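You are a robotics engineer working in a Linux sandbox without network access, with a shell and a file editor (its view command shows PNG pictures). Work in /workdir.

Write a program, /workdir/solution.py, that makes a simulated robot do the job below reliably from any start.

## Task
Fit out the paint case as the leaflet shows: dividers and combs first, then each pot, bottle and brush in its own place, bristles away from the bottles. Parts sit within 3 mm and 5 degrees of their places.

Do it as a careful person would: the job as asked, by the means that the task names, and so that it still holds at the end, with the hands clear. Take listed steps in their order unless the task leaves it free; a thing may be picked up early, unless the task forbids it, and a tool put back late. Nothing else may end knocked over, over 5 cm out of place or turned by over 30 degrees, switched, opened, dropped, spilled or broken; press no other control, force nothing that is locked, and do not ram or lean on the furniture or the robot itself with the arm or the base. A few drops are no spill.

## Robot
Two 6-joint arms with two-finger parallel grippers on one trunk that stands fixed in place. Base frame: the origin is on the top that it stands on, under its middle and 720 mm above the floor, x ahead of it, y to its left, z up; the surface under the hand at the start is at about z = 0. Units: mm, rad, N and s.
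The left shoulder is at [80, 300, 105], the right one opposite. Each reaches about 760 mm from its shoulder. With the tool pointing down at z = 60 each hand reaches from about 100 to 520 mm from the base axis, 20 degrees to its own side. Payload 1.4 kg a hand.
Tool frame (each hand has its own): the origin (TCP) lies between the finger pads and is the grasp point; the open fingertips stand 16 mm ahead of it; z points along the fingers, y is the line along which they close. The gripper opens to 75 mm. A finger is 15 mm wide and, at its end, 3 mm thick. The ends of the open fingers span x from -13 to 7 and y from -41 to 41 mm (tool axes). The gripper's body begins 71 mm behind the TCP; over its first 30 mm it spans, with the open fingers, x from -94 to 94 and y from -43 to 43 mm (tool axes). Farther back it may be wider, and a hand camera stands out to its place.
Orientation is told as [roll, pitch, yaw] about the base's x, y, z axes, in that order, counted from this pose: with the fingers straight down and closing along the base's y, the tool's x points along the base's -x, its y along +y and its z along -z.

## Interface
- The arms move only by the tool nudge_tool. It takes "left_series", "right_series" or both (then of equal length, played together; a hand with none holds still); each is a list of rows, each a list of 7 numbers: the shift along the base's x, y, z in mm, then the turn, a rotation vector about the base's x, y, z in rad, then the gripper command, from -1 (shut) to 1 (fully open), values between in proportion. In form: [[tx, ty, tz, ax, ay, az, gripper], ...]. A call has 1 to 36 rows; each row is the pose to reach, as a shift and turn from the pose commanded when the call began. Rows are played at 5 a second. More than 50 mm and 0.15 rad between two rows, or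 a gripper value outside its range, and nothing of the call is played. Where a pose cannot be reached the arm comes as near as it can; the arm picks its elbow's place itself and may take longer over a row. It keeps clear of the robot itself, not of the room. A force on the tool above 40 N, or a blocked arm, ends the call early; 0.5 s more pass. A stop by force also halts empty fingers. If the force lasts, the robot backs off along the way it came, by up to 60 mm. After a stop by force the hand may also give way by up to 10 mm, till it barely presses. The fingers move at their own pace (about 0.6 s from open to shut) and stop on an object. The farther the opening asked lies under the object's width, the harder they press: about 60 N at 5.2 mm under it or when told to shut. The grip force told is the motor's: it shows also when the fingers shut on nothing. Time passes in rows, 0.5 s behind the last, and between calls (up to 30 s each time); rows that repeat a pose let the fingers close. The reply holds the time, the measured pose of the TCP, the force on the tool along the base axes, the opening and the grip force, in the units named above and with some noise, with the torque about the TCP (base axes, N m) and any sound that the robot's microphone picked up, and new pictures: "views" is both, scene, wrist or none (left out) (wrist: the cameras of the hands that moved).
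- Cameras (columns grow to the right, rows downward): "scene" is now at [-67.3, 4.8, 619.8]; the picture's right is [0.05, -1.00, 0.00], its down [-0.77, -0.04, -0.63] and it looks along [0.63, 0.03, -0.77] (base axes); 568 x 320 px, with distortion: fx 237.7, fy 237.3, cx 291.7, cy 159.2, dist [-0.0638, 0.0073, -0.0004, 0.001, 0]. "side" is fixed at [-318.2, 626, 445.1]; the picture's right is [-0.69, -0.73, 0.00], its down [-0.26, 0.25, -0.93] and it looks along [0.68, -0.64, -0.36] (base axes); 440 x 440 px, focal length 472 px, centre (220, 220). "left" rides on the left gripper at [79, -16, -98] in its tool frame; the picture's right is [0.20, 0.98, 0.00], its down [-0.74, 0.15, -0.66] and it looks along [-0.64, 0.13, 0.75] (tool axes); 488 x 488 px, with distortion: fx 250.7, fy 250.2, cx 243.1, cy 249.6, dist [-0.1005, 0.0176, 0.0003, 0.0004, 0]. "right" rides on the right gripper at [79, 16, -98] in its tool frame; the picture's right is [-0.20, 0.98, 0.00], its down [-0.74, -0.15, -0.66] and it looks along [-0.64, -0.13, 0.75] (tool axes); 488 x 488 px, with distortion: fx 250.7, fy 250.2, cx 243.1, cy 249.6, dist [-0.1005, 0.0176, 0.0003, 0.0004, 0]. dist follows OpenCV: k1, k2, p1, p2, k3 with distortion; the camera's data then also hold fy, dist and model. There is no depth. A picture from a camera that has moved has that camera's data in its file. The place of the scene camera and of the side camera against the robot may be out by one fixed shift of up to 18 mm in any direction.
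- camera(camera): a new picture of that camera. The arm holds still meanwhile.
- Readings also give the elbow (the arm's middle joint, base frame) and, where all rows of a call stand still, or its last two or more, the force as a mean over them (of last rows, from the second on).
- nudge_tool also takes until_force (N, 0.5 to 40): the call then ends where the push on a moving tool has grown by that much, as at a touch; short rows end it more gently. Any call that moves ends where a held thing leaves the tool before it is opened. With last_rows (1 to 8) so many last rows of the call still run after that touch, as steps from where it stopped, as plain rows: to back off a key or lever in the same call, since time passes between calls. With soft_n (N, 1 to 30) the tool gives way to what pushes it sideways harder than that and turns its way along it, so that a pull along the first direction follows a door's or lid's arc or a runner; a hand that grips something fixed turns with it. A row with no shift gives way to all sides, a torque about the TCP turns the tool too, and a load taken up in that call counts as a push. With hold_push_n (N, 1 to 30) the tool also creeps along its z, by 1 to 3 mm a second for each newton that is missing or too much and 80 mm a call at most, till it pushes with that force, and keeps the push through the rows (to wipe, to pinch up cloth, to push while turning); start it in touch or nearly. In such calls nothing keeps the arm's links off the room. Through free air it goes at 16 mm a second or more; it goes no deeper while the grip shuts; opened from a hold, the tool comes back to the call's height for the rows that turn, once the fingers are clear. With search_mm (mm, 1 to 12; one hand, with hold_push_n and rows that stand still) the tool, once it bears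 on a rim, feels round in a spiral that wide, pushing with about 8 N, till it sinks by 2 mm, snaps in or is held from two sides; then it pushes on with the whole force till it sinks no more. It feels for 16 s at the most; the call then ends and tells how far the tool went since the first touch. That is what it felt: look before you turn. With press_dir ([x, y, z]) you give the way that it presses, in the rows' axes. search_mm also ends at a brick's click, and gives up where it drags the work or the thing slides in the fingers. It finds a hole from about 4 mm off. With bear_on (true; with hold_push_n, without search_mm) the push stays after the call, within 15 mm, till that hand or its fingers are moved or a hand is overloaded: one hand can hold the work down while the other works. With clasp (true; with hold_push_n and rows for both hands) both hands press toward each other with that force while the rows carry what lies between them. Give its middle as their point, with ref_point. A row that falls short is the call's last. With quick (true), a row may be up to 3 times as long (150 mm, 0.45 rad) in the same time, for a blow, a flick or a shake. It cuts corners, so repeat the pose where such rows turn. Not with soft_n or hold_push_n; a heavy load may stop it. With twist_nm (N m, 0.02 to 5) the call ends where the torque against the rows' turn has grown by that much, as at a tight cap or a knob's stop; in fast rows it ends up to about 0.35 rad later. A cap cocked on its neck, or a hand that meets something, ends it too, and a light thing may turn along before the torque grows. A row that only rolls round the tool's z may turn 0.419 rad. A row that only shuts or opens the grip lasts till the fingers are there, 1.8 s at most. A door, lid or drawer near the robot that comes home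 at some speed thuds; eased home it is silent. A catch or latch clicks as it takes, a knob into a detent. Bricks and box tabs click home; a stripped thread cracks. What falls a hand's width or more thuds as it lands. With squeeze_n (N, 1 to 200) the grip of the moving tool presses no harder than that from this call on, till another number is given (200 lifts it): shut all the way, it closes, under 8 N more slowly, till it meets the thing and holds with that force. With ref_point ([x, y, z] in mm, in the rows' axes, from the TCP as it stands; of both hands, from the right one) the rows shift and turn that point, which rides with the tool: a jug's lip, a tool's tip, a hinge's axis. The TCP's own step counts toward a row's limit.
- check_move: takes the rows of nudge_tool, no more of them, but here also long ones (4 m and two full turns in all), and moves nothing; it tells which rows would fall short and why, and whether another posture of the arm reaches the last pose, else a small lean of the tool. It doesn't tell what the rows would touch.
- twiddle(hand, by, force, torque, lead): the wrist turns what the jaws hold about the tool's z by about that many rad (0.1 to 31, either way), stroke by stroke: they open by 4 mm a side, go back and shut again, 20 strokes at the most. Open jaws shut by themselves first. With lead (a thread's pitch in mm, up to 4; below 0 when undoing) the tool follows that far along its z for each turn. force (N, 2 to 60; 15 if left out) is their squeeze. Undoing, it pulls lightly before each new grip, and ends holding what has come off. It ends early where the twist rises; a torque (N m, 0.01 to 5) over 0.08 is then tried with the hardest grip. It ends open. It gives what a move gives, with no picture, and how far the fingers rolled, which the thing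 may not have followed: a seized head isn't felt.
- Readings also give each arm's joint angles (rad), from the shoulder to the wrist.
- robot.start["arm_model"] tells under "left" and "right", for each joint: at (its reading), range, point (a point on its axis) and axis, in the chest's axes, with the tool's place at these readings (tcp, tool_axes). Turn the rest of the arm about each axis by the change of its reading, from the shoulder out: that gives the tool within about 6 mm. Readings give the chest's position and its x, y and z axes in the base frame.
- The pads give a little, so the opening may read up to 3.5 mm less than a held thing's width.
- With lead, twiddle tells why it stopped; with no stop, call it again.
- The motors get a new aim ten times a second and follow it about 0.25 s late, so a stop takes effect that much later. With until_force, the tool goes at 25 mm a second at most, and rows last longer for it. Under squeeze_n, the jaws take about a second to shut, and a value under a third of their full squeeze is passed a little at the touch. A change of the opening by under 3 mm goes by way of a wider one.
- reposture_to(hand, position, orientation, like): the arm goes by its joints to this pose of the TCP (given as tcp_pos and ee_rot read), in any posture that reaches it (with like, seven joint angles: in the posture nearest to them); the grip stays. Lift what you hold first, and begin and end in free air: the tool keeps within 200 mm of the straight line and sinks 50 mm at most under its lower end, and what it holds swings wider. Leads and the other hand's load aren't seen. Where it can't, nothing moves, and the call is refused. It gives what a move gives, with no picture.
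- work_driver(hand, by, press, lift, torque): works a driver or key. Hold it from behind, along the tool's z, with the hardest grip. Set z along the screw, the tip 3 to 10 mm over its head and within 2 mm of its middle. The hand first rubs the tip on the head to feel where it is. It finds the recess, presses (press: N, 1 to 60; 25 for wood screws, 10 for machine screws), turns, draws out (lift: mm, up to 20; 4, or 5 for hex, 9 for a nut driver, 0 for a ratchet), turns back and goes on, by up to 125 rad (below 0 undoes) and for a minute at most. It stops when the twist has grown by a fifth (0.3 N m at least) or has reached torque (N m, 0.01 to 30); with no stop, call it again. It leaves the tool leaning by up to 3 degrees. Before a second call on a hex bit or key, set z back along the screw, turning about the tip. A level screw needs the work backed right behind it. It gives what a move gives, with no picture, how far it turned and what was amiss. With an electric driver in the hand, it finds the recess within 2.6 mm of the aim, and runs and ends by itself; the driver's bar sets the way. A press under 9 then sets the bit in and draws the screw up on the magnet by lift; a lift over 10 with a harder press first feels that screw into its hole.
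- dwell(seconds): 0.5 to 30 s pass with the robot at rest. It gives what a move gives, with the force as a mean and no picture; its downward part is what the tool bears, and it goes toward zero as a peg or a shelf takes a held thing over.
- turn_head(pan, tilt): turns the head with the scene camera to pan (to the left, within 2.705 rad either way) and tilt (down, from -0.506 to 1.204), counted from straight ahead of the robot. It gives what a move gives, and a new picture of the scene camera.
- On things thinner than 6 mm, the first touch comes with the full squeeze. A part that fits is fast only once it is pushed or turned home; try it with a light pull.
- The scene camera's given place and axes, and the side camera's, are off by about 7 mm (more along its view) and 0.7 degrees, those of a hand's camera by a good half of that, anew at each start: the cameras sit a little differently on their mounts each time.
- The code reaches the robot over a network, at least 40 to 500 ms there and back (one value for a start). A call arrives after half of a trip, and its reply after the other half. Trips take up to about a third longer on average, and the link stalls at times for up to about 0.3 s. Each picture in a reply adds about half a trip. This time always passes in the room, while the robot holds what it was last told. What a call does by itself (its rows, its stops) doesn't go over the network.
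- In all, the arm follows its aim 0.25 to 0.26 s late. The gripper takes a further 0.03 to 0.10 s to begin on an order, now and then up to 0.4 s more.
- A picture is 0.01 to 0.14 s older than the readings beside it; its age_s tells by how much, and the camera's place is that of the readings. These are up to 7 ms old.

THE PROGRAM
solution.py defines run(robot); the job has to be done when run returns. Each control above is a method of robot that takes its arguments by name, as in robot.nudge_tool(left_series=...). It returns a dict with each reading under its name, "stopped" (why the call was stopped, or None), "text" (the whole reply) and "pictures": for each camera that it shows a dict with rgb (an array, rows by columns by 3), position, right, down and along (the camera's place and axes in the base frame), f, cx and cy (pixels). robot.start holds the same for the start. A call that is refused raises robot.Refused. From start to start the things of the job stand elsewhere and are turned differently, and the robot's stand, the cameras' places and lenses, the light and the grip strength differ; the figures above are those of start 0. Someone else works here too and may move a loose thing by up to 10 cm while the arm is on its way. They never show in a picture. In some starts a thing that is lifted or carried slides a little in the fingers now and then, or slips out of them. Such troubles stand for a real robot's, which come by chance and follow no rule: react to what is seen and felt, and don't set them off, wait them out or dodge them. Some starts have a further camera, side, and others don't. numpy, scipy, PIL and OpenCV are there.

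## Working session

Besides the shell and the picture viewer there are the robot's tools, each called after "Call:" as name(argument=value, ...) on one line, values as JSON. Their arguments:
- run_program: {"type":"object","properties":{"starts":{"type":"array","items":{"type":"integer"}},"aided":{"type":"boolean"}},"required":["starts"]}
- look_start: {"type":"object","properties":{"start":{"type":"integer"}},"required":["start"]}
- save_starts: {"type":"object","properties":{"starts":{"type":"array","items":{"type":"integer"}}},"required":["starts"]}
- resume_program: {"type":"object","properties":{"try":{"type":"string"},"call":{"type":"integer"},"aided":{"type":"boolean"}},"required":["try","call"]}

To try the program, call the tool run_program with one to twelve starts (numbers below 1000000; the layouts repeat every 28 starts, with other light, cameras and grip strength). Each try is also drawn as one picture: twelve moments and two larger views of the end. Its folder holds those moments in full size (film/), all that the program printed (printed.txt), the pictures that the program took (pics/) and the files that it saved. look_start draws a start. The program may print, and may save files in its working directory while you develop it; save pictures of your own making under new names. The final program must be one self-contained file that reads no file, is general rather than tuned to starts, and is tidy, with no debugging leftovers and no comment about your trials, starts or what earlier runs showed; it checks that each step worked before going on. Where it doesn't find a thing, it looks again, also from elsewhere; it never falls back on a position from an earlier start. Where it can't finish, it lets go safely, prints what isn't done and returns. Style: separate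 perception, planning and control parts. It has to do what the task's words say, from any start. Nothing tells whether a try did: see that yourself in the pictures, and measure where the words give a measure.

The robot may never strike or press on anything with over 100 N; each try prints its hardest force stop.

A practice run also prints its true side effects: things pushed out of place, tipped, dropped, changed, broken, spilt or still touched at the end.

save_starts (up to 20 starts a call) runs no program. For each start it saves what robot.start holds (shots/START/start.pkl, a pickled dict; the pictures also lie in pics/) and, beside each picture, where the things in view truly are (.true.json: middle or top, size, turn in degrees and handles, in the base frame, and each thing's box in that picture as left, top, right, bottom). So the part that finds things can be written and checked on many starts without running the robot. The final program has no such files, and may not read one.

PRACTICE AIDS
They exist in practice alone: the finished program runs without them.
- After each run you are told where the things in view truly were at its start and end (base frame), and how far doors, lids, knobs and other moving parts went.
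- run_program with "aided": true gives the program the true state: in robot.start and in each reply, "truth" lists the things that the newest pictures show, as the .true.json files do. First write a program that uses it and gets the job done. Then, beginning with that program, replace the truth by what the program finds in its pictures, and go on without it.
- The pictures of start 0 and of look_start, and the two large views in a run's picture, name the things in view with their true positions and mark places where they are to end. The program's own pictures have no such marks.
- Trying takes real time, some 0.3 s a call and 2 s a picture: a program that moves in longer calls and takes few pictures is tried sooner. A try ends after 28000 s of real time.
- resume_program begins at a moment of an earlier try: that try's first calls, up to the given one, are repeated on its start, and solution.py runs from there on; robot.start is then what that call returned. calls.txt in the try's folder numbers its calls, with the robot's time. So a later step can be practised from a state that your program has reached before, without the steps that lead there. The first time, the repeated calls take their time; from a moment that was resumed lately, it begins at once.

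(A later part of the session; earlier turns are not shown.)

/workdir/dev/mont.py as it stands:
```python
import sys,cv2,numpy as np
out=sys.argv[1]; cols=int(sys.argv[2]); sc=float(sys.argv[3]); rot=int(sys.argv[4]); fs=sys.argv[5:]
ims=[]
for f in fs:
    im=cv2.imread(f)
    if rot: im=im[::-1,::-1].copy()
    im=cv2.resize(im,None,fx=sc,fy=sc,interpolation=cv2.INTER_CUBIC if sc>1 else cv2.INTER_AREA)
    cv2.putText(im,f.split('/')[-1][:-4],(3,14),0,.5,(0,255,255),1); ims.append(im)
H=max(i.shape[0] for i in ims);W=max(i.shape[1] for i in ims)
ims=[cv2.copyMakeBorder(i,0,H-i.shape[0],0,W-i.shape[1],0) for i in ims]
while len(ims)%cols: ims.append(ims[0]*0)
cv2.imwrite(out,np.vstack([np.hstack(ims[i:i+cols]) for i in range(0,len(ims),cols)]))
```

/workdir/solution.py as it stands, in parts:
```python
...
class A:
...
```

View /workdir/v/a.png

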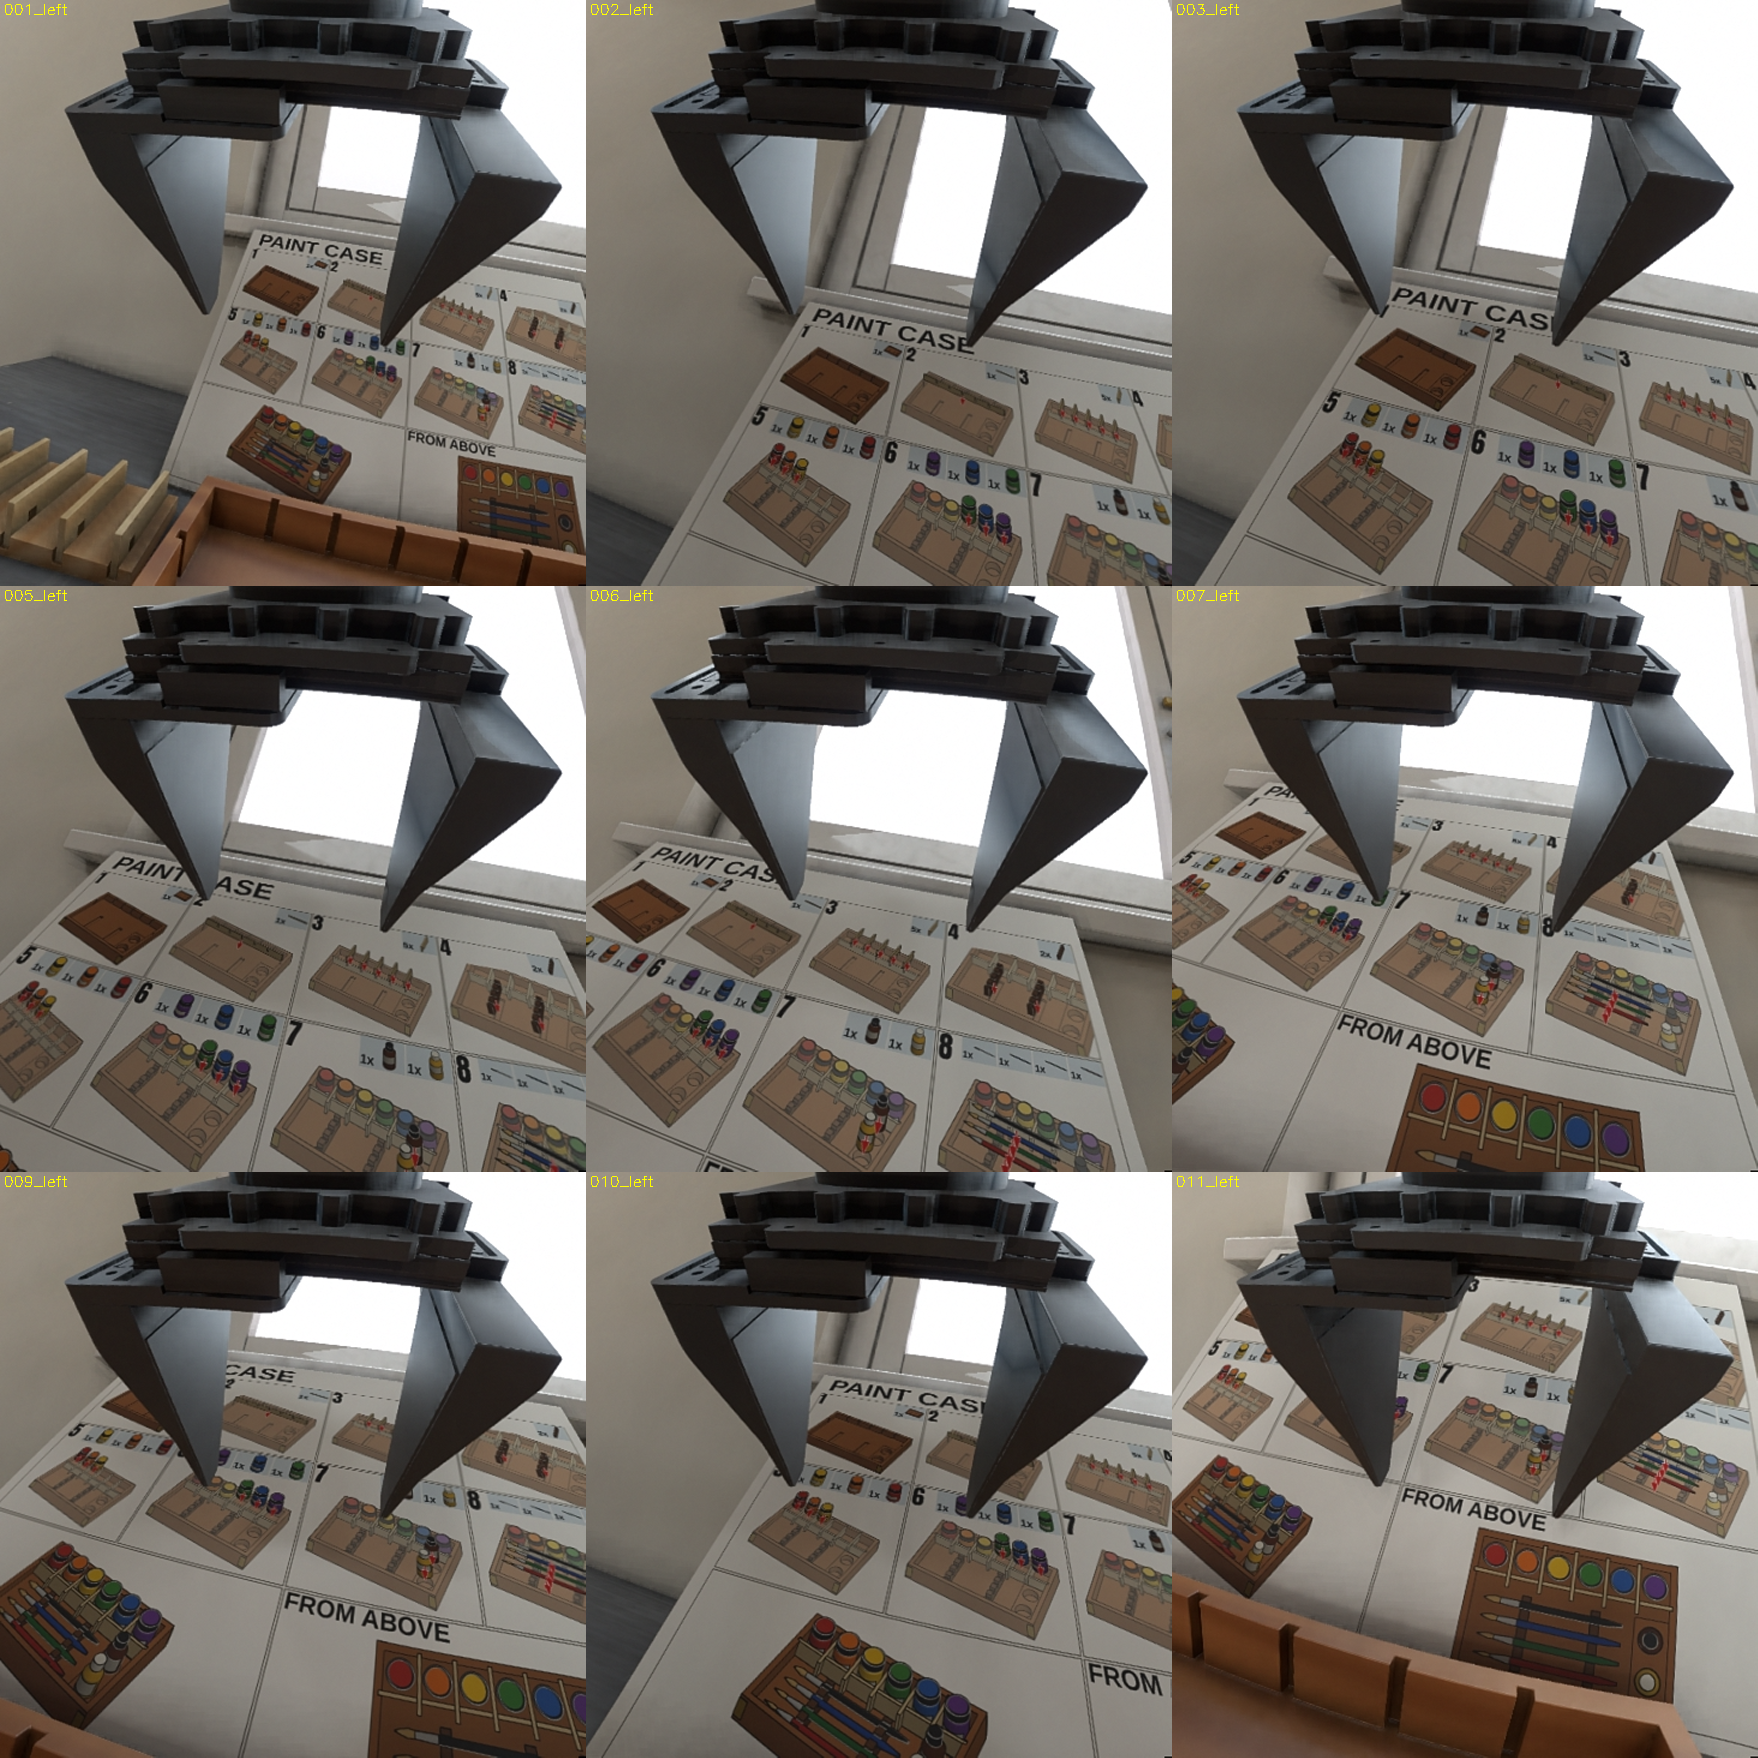

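```bash
cd /workdir; python3 dev/mont.py v/a.png 2 1.8 1 runs/004_start0/pics/0{14,15,20,22}_left.png;  python3 dev/mont.py v/b.png 3 1.3 1 runs/004_start0/pics/0{23,25,26,28,29,30}_left.png; ls runs/004_start0/pics/*left.png | tail -3
```

```text
runs/004_start0/pics/028_left.png
runs/004_start0/pics/029_left.png
runs/004_start0/pics/030_left.png
```

View /workdir/v/a.png

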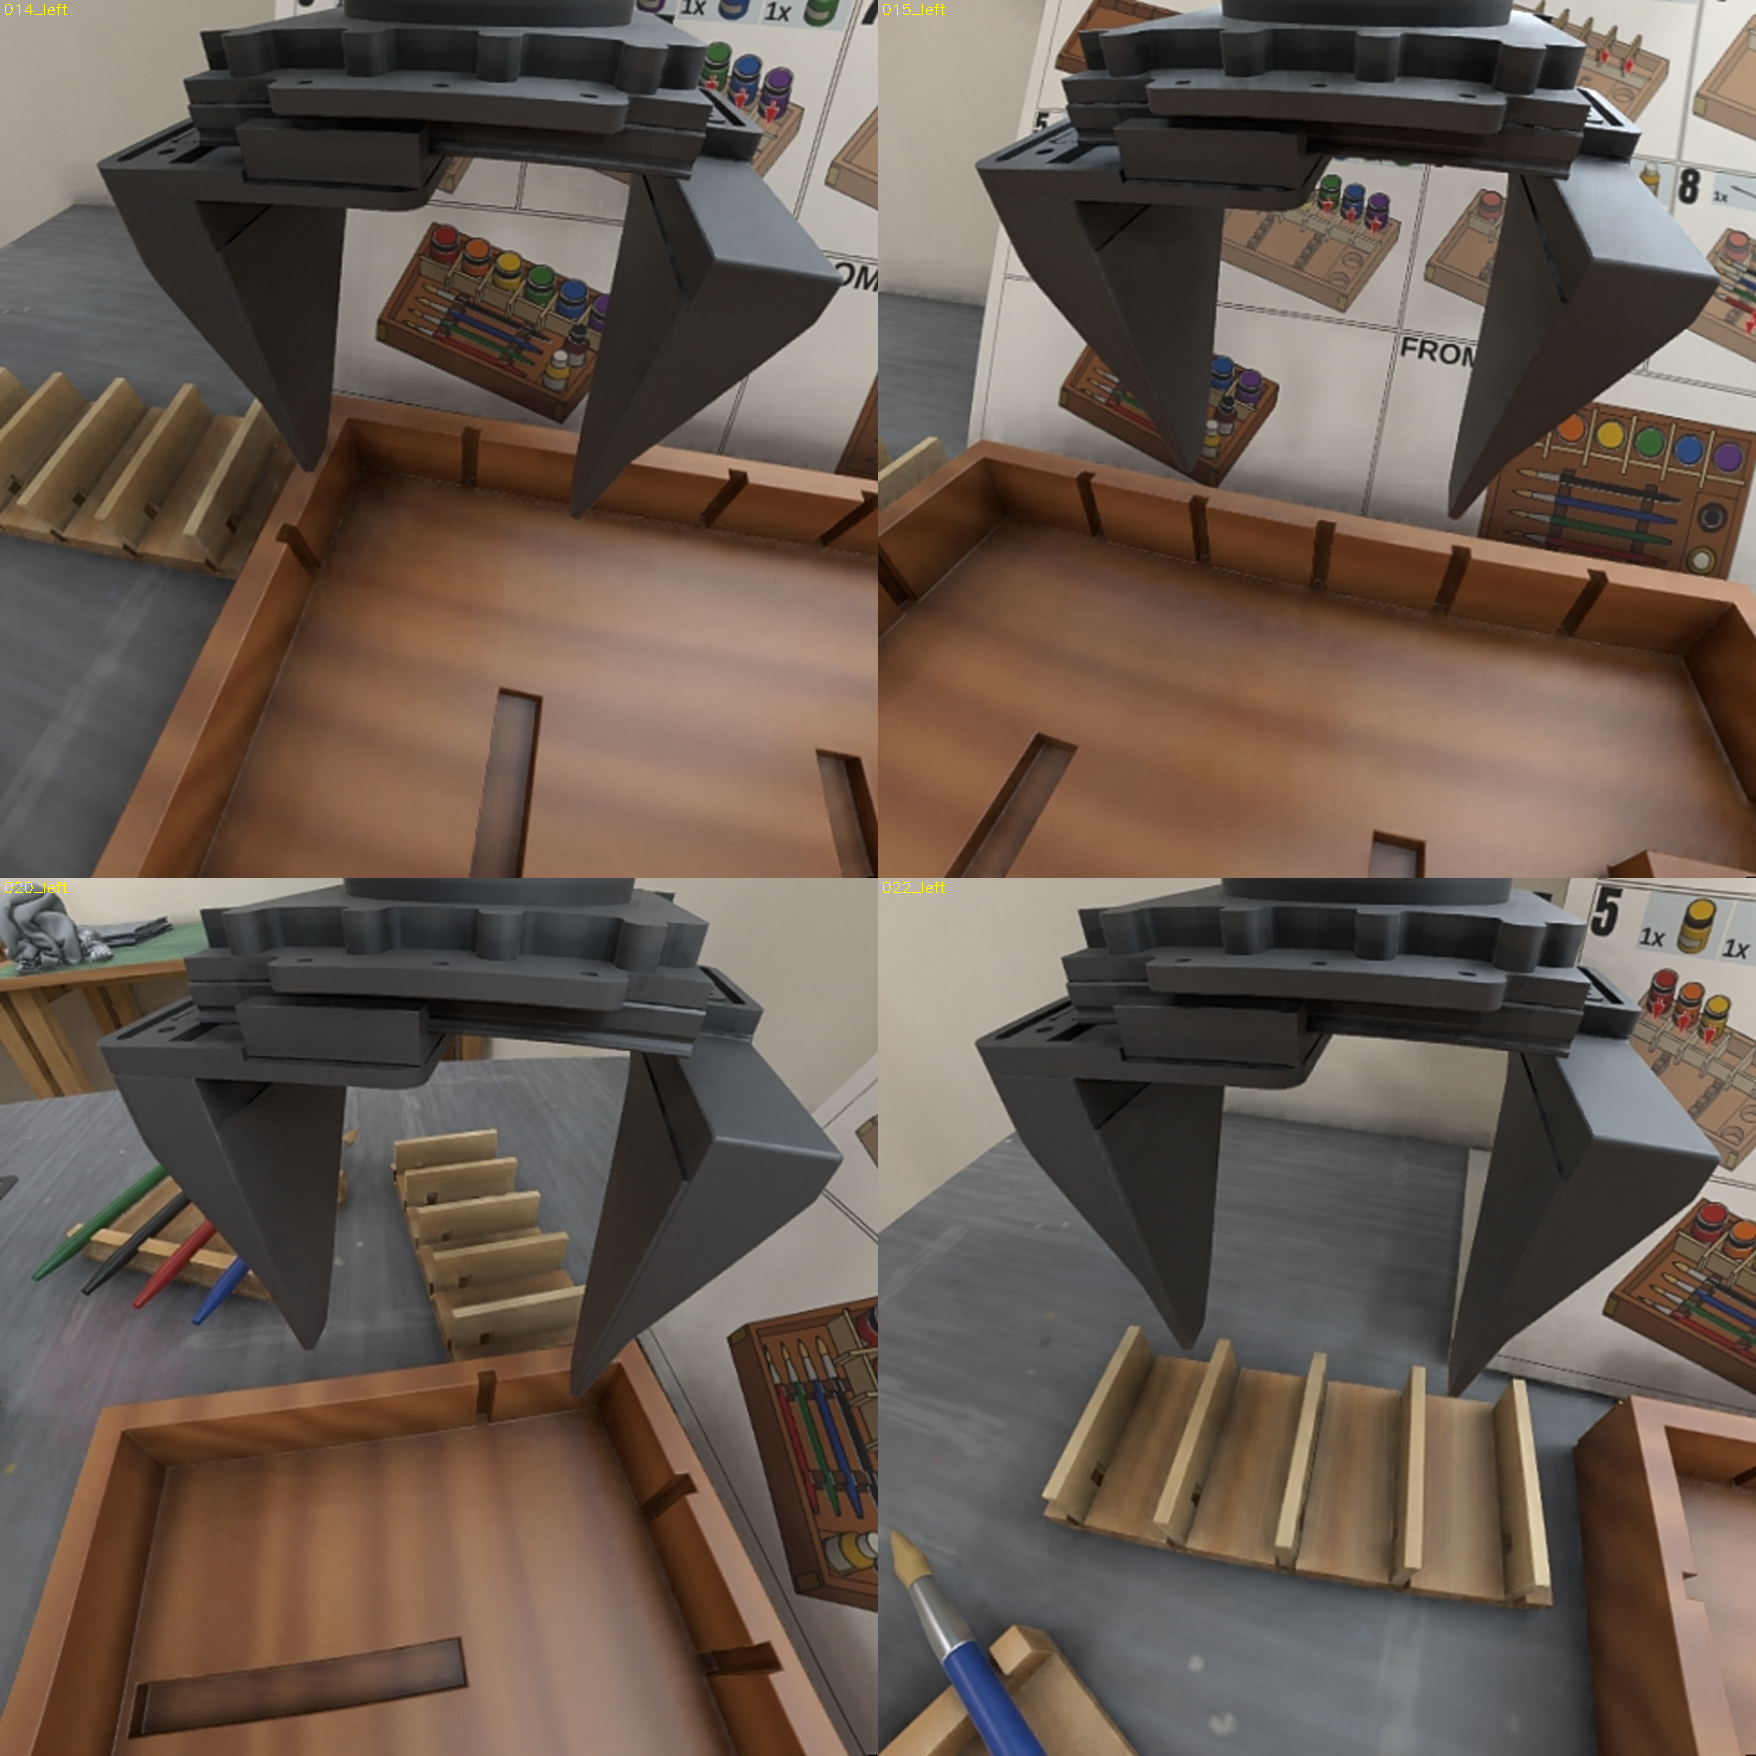

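View /workdir/v/b.png

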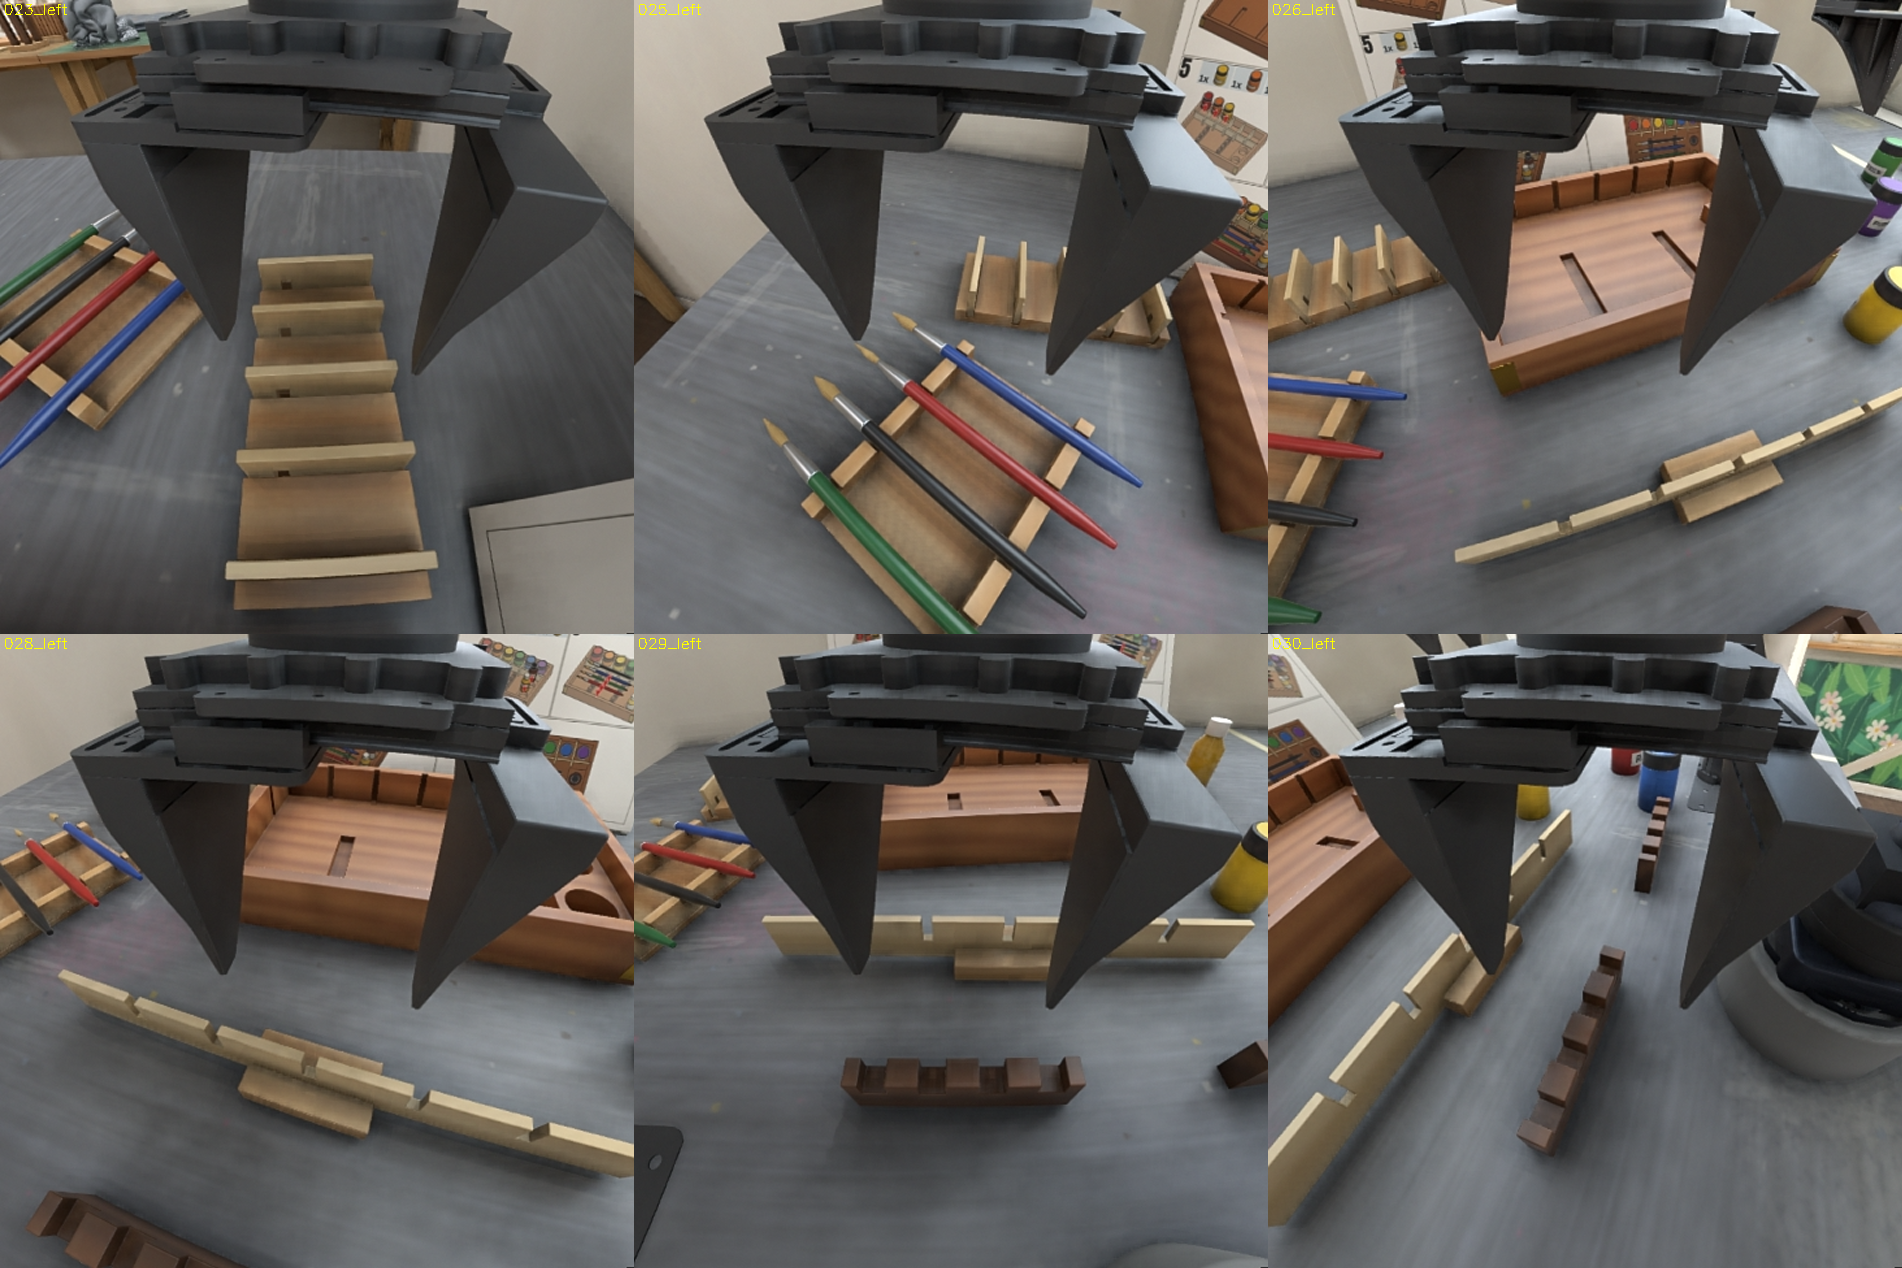

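```bash
cd /workdir; cat > dev/kin.py <<'E'
import numpy as np
from scipy.spatial.transform import Rotation as Rot
R0=np.diag([-1.,1,-1])
def rv(v):
    v=np.asarray(v,float); t=np.linalg.norm(v)
    if t<1e-12: return np.eye(3)
    k=v/t; K=np.array([[0,-k[2],k[1]],[k[2],0,-k[0]],[-k[1],k[0],0]])
    return np.eye(3)+np.sin(t)*K+(1-np.cos(t))*K@K
def T(R,p):
    M=np.eye(4); M[:3,:3]=R; M[:3,3]=p; return M
def inv(M): return T(M[:3,:3].T,-M[:3,:3].T@M[:3,3])
def tool(r,h): return T(Rot.from_euler('xyz',r[h+'_ee_rot']).as_matrix()@R0,r[h+'_tcp_pos'])
def cam(p):
    R=np.array([p['right'],p['down'],p['along']]).T; u,_,v=np.linalg.svd(R); return T(u@v,p['position'])
def logR(R): return Rot.from_matrix(R).as_rotvec()
IDX=[0,1,3,4,5,6]
class Arm:
    def __init__(s,m):
        s.q0=np.array(m['at'])[IDX]; s.pt=np.array(m['point'])[IDX]+[0,0,105]; s.ax=np.array(m['axis'])[IDX]
        s.ax/=np.linalg.norm(s.ax,axis=1)[:,None]
        u,_,v=np.linalg.svd(np.array(m['tool_axes']).T); s.T0=T(u@v,np.array(m['tcp'])+[0,0,105]); s.rng=np.array(m['range'])[IDX]
    def fk(s,q,full=False):
        M=np.eye(4); P=[];A=[]
        for i in range(6):
            P.append(M[:3,:3]@s.pt[i]+M[:3,3]); A.append(M[:3,:3]@s.ax[i])
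            R=rv(s.ax[i]*(q[i]-s.q0[i])); M=M@T(R,s.pt[i]-R@s.pt[i])
        M=M@s.T0
        return (M,np.array(P),np.array(A)) if full else M
E
python3 - <<'E'
import sys; sys.path.insert(0,'dev')
from kin import *
import pickle
np.set_printoptions(precision=3,suppress=True,linewidth=200)
L=pickle.load(open('runs/004_start0/log.pkl','rb')); s=pickle.load(open('shots/0/start.pkl','rb'))
a=Arm(s['arm_model']['left'])
print(L[3][1].keys()); print(L[12][1]['truth'][:2] if isinstance(L[12][1]['truth'],list) else L[12][1]['truth'])
print(set(t['name'] for _,r in L for t in r['truth']))
for tag,r in L:
    q=np.array(r['left_joint angles'])[IDX]; M=a.fk(q); Tt=tool(r,'left')
    C=inv(Tt)@cam(r['pictures']['left'])
    print(q,M[:3,3]-Tt[:3,3],logR(M[:3,:3]@Tt[:3,:3].T),C[:3,3],logR(C[:3,:3]))
print(L[9][1]['text'])
print(L[12][1]['text'][-700:])
E
```

```text
dict_keys(['stopped', 'text', 'time', 'left_tcp_pos', 'left_ee_rot', 'left_contact_force', 'left_mean force', 'left_ft_torque', 'left_width', 'left_grasp_force', 'left_joint angles', 'left_elbow', 'right_tcp_pos', 'right_ee_rot', 'right_contact_force', 'right_mean force', 'right_ft_torque', 'right_width', 'right_grasp_force', 'right_joint angles', 'right_elbow', "left joints allow a turn about the tool's z of", 'chest position', 'chest axes', 'head pan, tilt', 'truth', 'pictures'])
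[{'name': 'wooden paint case', 'centre': [383.0, 7.0, 22.0], 'size': [290.0, 190.0, 44.0], 'yaw': -88.0, 'tilt': 0, 'foot_top_z': [0.0, 44.0]}, {'name': 'long divider', 'centre': [189.0, 43.0, 20.0], 'size': [278.0, 5.0, 30.0], 'yaw': -93.0, 'tilt': 0, 'foot_top_z': [5.0, 35.0]}]
{'yellow paint pot', 'purple paint pot', 'green paint pot', 'brush comb', 'oil bottle', 'red paint pot', 'blue paint pot', 'long divider', 'wooden paint case', 'orange paint pot', 'short divider'}
[ 0.744 -0.089  1.803  0.689  2.122  0.522] [-0.25  -0.325  0.275] [ 0.    -0.001 -0.001] [ 79.19  -16.177 -97.686] [-0.6   -0.49   1.303]
[ 0.614 -0.045  1.873  0.169  2.143  0.246] [-0.057 -0.095 -0.7  ] [0.    0.001 0.   ] [ 79.377 -16.162 -97.805] [-0.599 -0.489  1.303]
[0.565 0.061 1.785 0.161 2.098 0.227] [0.141 0.46  0.239] [0.001 0.    0.001] [ 79.047 -15.975 -97.85 ] [-0.598 -0.489  1.304]
[0.775 0.337 1.419 0.311 2.274 0.339] [-0.001  0.262  0.228] [-0.001 -0.     0.001] [ 79.193 -16.294 -97.895] [-0.598 -0.49   1.303]
[0.873 0.538 1.121 0.45  2.36  0.407] [0.252 0.396 0.237] [ 0.    -0.     0.002] [ 79.198 -16.224 -97.545] [-0.6   -0.488  1.304]
[0.864 0.588 1.223 0.415 2.33  0.48 ] [-0.019 -0.027  0.551] [-0.001 -0.001 -0.002] [ 79.139 -15.851 -97.709] [-0.597 -0.491  1.303]
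[0.766 0.421 1.534 0.251 2.239 0.426] [-0.072 -0.389  0.589] [-0.002 -0.001  0.   ] [ 79.012 -16.321 -97.751] [-0.6   -0.489  1.303]
[0.548 0.133 1.892 0.091 2.056 0.272] [ 0.088  0.203 -0.453] [ 0.002  0.002 -0.001] [ 78.955 -16.109 -97.891] [-0.598 -0.489  1.303]
[0.757 0.841 0.756 0.976 2.033 0.62 ] [0.207 0.317 0.675] [-0.002 -0.     0.001] [ 78.951 -16.059 -97.474] [-0.599 -0.49   1.303]
[0.716 1.037 0.298 1.386 1.895 0.637] [-0.121 -0.467  0.587] [ 0.001 -0.002 -0.001] [ 79.065 -16.261 -97.587] [-0.6   -0.489  1.304]
[0.442 0.871 0.796 1.496 1.58  0.449] [-0.182 -0.081  0.304] [ 0.001 -0.001  0.   ] [ 78.788 -16.008 -97.338] [-0.6   -0.489  1.305]
[0.635 0.867 0.728 1.293 1.737 0.604] [-0.088  0.036 -0.329] [ 0.001  0.    -0.001] [ 78.972 -16.1   -97.315] [-0.6   -0.49   1.304]
[0.674 1.075 0.332 1.52  1.71  0.653] [ 0.256 -0.066 -0.068] [ 0.001 -0.001 -0.001] [ 78.748 -16.033 -96.863] [-0.6   -0.49   1.305]
[0.684 1.073 0.377 1.517 1.703 0.618] [-0.254 -0.24  -0.243] [ 0.     0.002 -0.001] [ 78.732 -16.03  -97.306] [-0.599 -0.488  1.305]
[0.689 0.887 0.726 1.531 1.573 0.677] [-0.064  0.483  0.062] [ 0.001  0.001 -0.002] [ 78.744 -15.794 -97.332] [-0.599 -0.489  1.306]
[0.332 0.394 1.518 1.222 1.578 1.522] [0.184 0.394 0.232] [ 0.001 -0.     0.   ] [ 78.402 -16.508 -97.438] [-0.598 -0.488  1.305]
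[0.093 0.654 1.148 1.333 1.569 0.108] [0.047 0.064 0.351] [-0.001 -0.001  0.001] [ 78.44  -15.694 -97.478] [-0.598 -0.49   1.304]
[-0.012  0.442  1.524  1.185  1.562  1.375] [ 0.068 -0.308  0.478] [-0.001  0.001 -0.001] [ 78.547 -16.522 -97.615] [-0.599 -0.488  1.306]
[-0.079  0.061  1.815  1.267  1.562 -0.061] [ 0.195 -0.101  0.08 ] [ 0.    -0.001  0.001] [ 78.568 -16.248 -97.501] [-0.6   -0.489  1.303]
[0.787 0.164 1.705 1.271 1.564 0.18 ] [ 0.047  0.36  -0.062] [0.    0.001 0.002] [ 78.698 -16.013 -97.369] [-0.601 -0.49   1.304]
[0.922 0.222 1.787 1.131 1.571 0.922] [ 0.236 -0.413  0.062] [ 0.001 -0.001 -0.   ] [ 78.5   -16.195 -97.568] [-0.601 -0.489  1.304]
[1.107 0.035 2.019 1.094 1.573 0.82 ] [-0.131 -0.039 -0.227] [ 0.001 -0.001 -0.   ] [ 78.719 -16.404 -97.548] [-0.6   -0.488  1.304]
[ 1.395  0.113  1.925  1.098  1.574 -0.103] [-0.493  0.07  -0.171] [-0.    -0.001 -0.   ] [ 78.953 -16.576 -97.046] [-0.601 -0.488  1.304]
time: 17.7
left_tcp_pos: [483.9, -30.9, 120.9]
left_ee_rot: [-0.011, -0.523, -0.005]
left_contact_force: [-1.7, 1.2, 0.4]
left_ft_torque: [0.01, -0.02, -0.05]
left_width: 74.9
left_grasp_force: 0.1
left_joint angles: [0.716, 1.037, 0.0, 0.298, 1.386, 1.895, 0.637]
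left_elbow: [249.6, 137.1, 237.0]
left hand out of reach, approached as far as the arm can: row 2 (row 2: the arm can't take that pose from this posture; short by 6.0 mm and 0.052 rad)
right_tcp_pos: [398.3, -295.5, 123.0]
right_ee_rot: [0.007, 0.017, 0.0]
right_contact_force: [-0.7, -0.4, 0.9]
right_ft_torque: [-0.04, -0.01, 0.02]
right_width: 74.9
right_grasp_force: 0.1
right_joint angles: [0.009, 0.452, 0.0, 1.281, 1.428, 1.564, 0.009]
right_elbow: [194.4, -298.5, 342.2]
left joints allow a turn about the tool's z of: [0.0, -0.175]
chest position: [0.1, -0.0, 105.0]
chest axes: [[1.0, 0.0, 0.0], [0.0, 1.0, 0.0], [0.0, 0.0, 1.0]]
head pan, tilt: [0.052, 0.885]
5, 0.0, 0.332, 1.52, 1.71, 0.653]
left_elbow: [258.5, 142.4, 230.4]
left hand out of reach, approached as far as the arm can: row 2 (row 2: joint 4 at its end (1 is at the shoulder); short by 22.0 mm and 0.07 rad)
right_tcp_pos: [398.3, -295.6, 123.0]
right_ee_rot: [0.007, 0.017, 0.0]
right_contact_force: [-0.2, -0.2, -0.7]
right_ft_torque: [-0.01, 0.02, -0.02]
right_width: 74.9
right_grasp_force: 0.0
right_joint angles: [0.009, 0.452, 0.0, 1.281, 1.428, 1.564, 0.009]
right_elbow: [194.4, -298.5, 342.2]
left joints allow a turn about the tool's z of: [0.0, -1.396]
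chest position: [0.1, -0.0, 105.0]
chest axes: [[1.0, 0.0, 0.0], [0.0, 1.0, 0.0], [0.0, 0.0, 1.0]]
head pan, tilt: [0.052, 0.885]
```

```bash
cd /workdir; cat >> dev/kin.py <<'E'
MIR=np.diag([1.,-1,1,1])
def ik(M,h):
    if h=='right': M=MIR@M@MIR
    x,d,p=M[:3,0],M[:3,2],M[:3,3]
    W=p-166.3*d-44*x-[60,300,105]
    az=np.arctan2(W[1],W[0]); r=np.array([np.cos(az),np.sin(az),0]); t=np.array([-r[1],r[0],0])
    a=np.arctan2(d@r,d[2])%(2*np.pi)
    q5=np.arccos(np.clip(-d@t,-1,1))
    f=-np.cos(a)*r+np.sin(a)*np.array([0,0,1.])
    q6=np.arctan2(x@np.cross(d,f),-x@f)
    u=W@r-20-74*np.sin(a); v=W[2]-74*np.cos(a)
    L1,L2=264.,252.3; c=(u*u+v*v-L1*L1-L2*L2)/(2*L1*L2)
    if abs(c)>=1: return None
    e=np.arccos(c); q2=np.arctan2(u,v)-np.arctan2(L2*np.sin(e),L1+L2*np.cos(e)); q3=e+0.24
    return np.array([-az,q2,q3,a-q2-q3,q5,q6])
RNG=np.array([[-2.58309,3.01942],[-1.53589,2.05949],[0.3,3.05433],[-1.53589,1.53589],[0.03491,3.10669],[-2.05949,2.05949]])
def margin(M,h):
    q=ik(M,h)
    return -1 if q is None else min((q-RNG[:,0]).min(),(RNG[:,1]-q).min())
def pose(p,yaw=0,lean=0,roll=0):
    return T(rv([0,0,yaw])@rv([0,-lean,0])@rv([roll,0,0])@R0,p)
E
python3 - <<'E'
import sys; sys.path.insert(0,'dev')
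from kin import *
import pickle
np.set_printoptions(precision=3,suppress=True,linewidth=200)
L=pickle.load(open('runs/004_start0/log.pkl','rb')); s=pickle.load(open('shots/0/start.pkl','rb'))
print(np.abs([np.array(r['left_joint angles'])[IDX]-ik(tool(r,'left'),'left') for tag,r in L]).max(0))
print(np.array(s['right_joint angles'])[IDX]-ik(tool(s,'right'),'right'))
# reach for short divider (yaw 0), left arm
for z in (35,80):
  for x in (400,440,480):
    out=[]
    for lean in (0,.2,.4,.6,.8,1.0):
        ys=[y for y in range(-300,900,5) if margin(pose([x,y,z],0,lean),'left')>0.03]
        out.append((lean,min(ys) if ys else None))
    print(z,x,out)
print('radial reach')
for z in (20,50,80,110,140,170):
    out=[]
    for lean in (-.3,0,.2,.4,.6,.8,1.0):
        xs=[x for x in range(0,900,5) if margin(pose([60+x,300,z],0,lean),'left')>0.03]
        out.append((lean,min(xs),max(xs)) if xs else None)
    print(z,out)
E
```

```text
[0.002 0.005 0.012 0.005 0.002 0.002]
[ 0.001  0.     0.001 -0.001  0.     0.001]
35 400 [(0, -20), (0.2, -75), (0.4, -115), (0.6, -150), (0.8, -185), (1.0, -210)]
35 440 [(0, 35), (0.2, -35), (0.4, -85), (0.6, -130), (0.8, -165), (1.0, -200)]
35 480 [(0, 115), (0.2, 15), (0.4, -50), (0.6, -100), (0.8, -145), (1.0, -180)]
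80 400 [(0, 35), (0.2, -45), (0.4, -95), (0.6, -130), (0.8, -165), (1.0, -200)]
80 440 [(0, 100), (0.2, -5), (0.4, -60), (0.6, -110), (0.8, -150), (1.0, -185)]
80 480 [(0, 230), (0.2, 50), (0.4, -20), (0.6, -80), (0.8, -125), (1.0, -165)]
radial reach
20 [(-0.3, 0, 360), (0, 0, 460), (0.2, 5, 515), (0.4, 25, 565), (0.6, 80, 615), (0.8, 135, 660), (1.0, 245, 705)]
50 [(-0.3, 0, 335), (0, 5, 445), (0.2, 15, 500), (0.4, 25, 555), (0.6, 60, 605), (0.8, 120, 655), (1.0, 170, 700)]
80 [(-0.3, 20, 295), (0, 25, 425), (0.2, 30, 490), (0.4, 35, 540), (0.6, 60, 595), (0.8, 100, 645), (1.0, 155, 690)]
110 [(-0.3, 85, 230), (0, 55, 395), (0.2, 50, 470), (0.4, 45, 525), (0.6, 60, 580), (0.8, 90, 635), (1.0, 135, 680)]
140 [None, (0, 100, 350), (0.2, 75, 445), (0.4, 60, 510), (0.6, 60, 565), (0.8, 90, 620), (1.0, 120, 670)]
170 [None, (0, 190, 260), (0.2, 110, 405), (0.4, 80, 485), (0.6, 65, 545), (0.8, 90, 600), (1.0, 120, 655)]
```

```bash
cd /workdir; cat > dev/exp_base.py <<'E'
import pickle
LOG=[]
class A:
    def __init__(s,robot):
        s.r=robot; s.last=robot.start; s.g={'left':1,'right':1}
        s.cmd={h:tool(s.last,h) for h in s.g}; LOG.append((None,robot.start))
    def rec(s,tag,r):
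        s.last=r; LOG.append((tag,r)); return r
    def rows(s,h,Ms,views=None,g=None,**kw):
        if g is not None: s.g[h]=g
        C=s.cmd[h]
        rows=[list(M[:3,3]-C[:3,3])+list(logR(M[:3,:3]@C[:3,:3].T))+[s.g[h]] for M in Ms]
        kw[h+'_series']=[[float(v) for v in r] for r in rows]
        if views: kw['views']=views
        s.cmd[h]=Ms[-1]
        r=s.rec((h,Ms[-1]),s.r.nudge_tool(**kw))
        if 'out of reach' in r['text'] or r['stopped']: print('!!',r['stopped'],[l for l in r['text'].split('\n') if 'reach' in l])
        return r
    def move(s,h,M,views=None,g=None,hold=2,step=30,**kw):
        C=s.cmd[h]; d=M[:3,3]-C[:3,3]; w=logR(M[:3,:3]@C[:3,:3].T)
        n=int(max(np.linalg.norm(d)/step,np.linalg.norm(w)/0.12))+1
        Ms=[T(rv(w*k/n)@C[:3,:3],C[:3,3]+d*k/n) for k in range(1,n+1)]
        return s.rows(h,Ms+[Ms[-1]]*hold,views,g,**kw)
    def err(s,h):
        M=tool(s.last,h); C=s.cmd[h]
        return M[:3,3]-C[:3,3], logR(M[:3,:3]@C[:3,:3].T)
np.set_printoptions(precision=3,suppress=True,linewidth=200)
E
cat dev/kin.py dev/exp_base.py > solution.py; cat >> solution.py <<'E'
def run(robot):
    a=A(robot); rng=np.random.default_rng(1)
    case=[t for t in robot.start['truth'] if 'case' in t['name']][0]['centre']
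    for h,sg in (('left',1),('right',-1)):
        home=a.cmd[h]
        a.move(h,pose([390,250*sg,150],0,.3))
        n=0
        while n<22:
            p=[case[0]+rng.uniform(-130,40),case[1]+rng.uniform(-110,110),rng.uniform(110,190)]
            M=pose(p,rng.uniform(-1.5,1.0)*sg,rng.uniform(-.1,.6),rng.uniform(-.3,.3))
            C=a.cmd[h]; d=M[:3,3]-C[:3,3]; w=logR(M[:3,:3]@C[:3,:3].T)
            if min(margin(T(rv(w*k/10)@C[:3,:3],C[:3,3]+d*k/10),h) for k in range(1,11))<0.06: continue
            n+=1
            a.move(h,M,'wrist',g=[1,.5,0,-.5,-1,1][n%6]); print(h,n,*a.err(h))
        a.move(h,pose([350,150*sg,150],0,.3),g=1)
        if h=='left':
            P=np.array([400.,100,110])
            a.move(h,pose(P,0,.3))
            for ax in range(3):
                for d in [1]*6+[-1]*12+[1]*6:
                    P[ax]+=d*(1 if ax<2 else 2); a.move(h,pose(P,0,.3),hold=1); print('step',ax,P,tool(a.last,h)[:3,3],*a.err(h),a.last[h+'_contact_force'])
            for k in range(3):
                a.rec(None,robot.dwell(seconds=2)); print('dwell',*a.err(h))
        a.move(h,pose([390,300*sg,150],0,.3))
    pickle.dump(LOG,open('log.pkl','wb'))
E
```

```text
(no output)
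```

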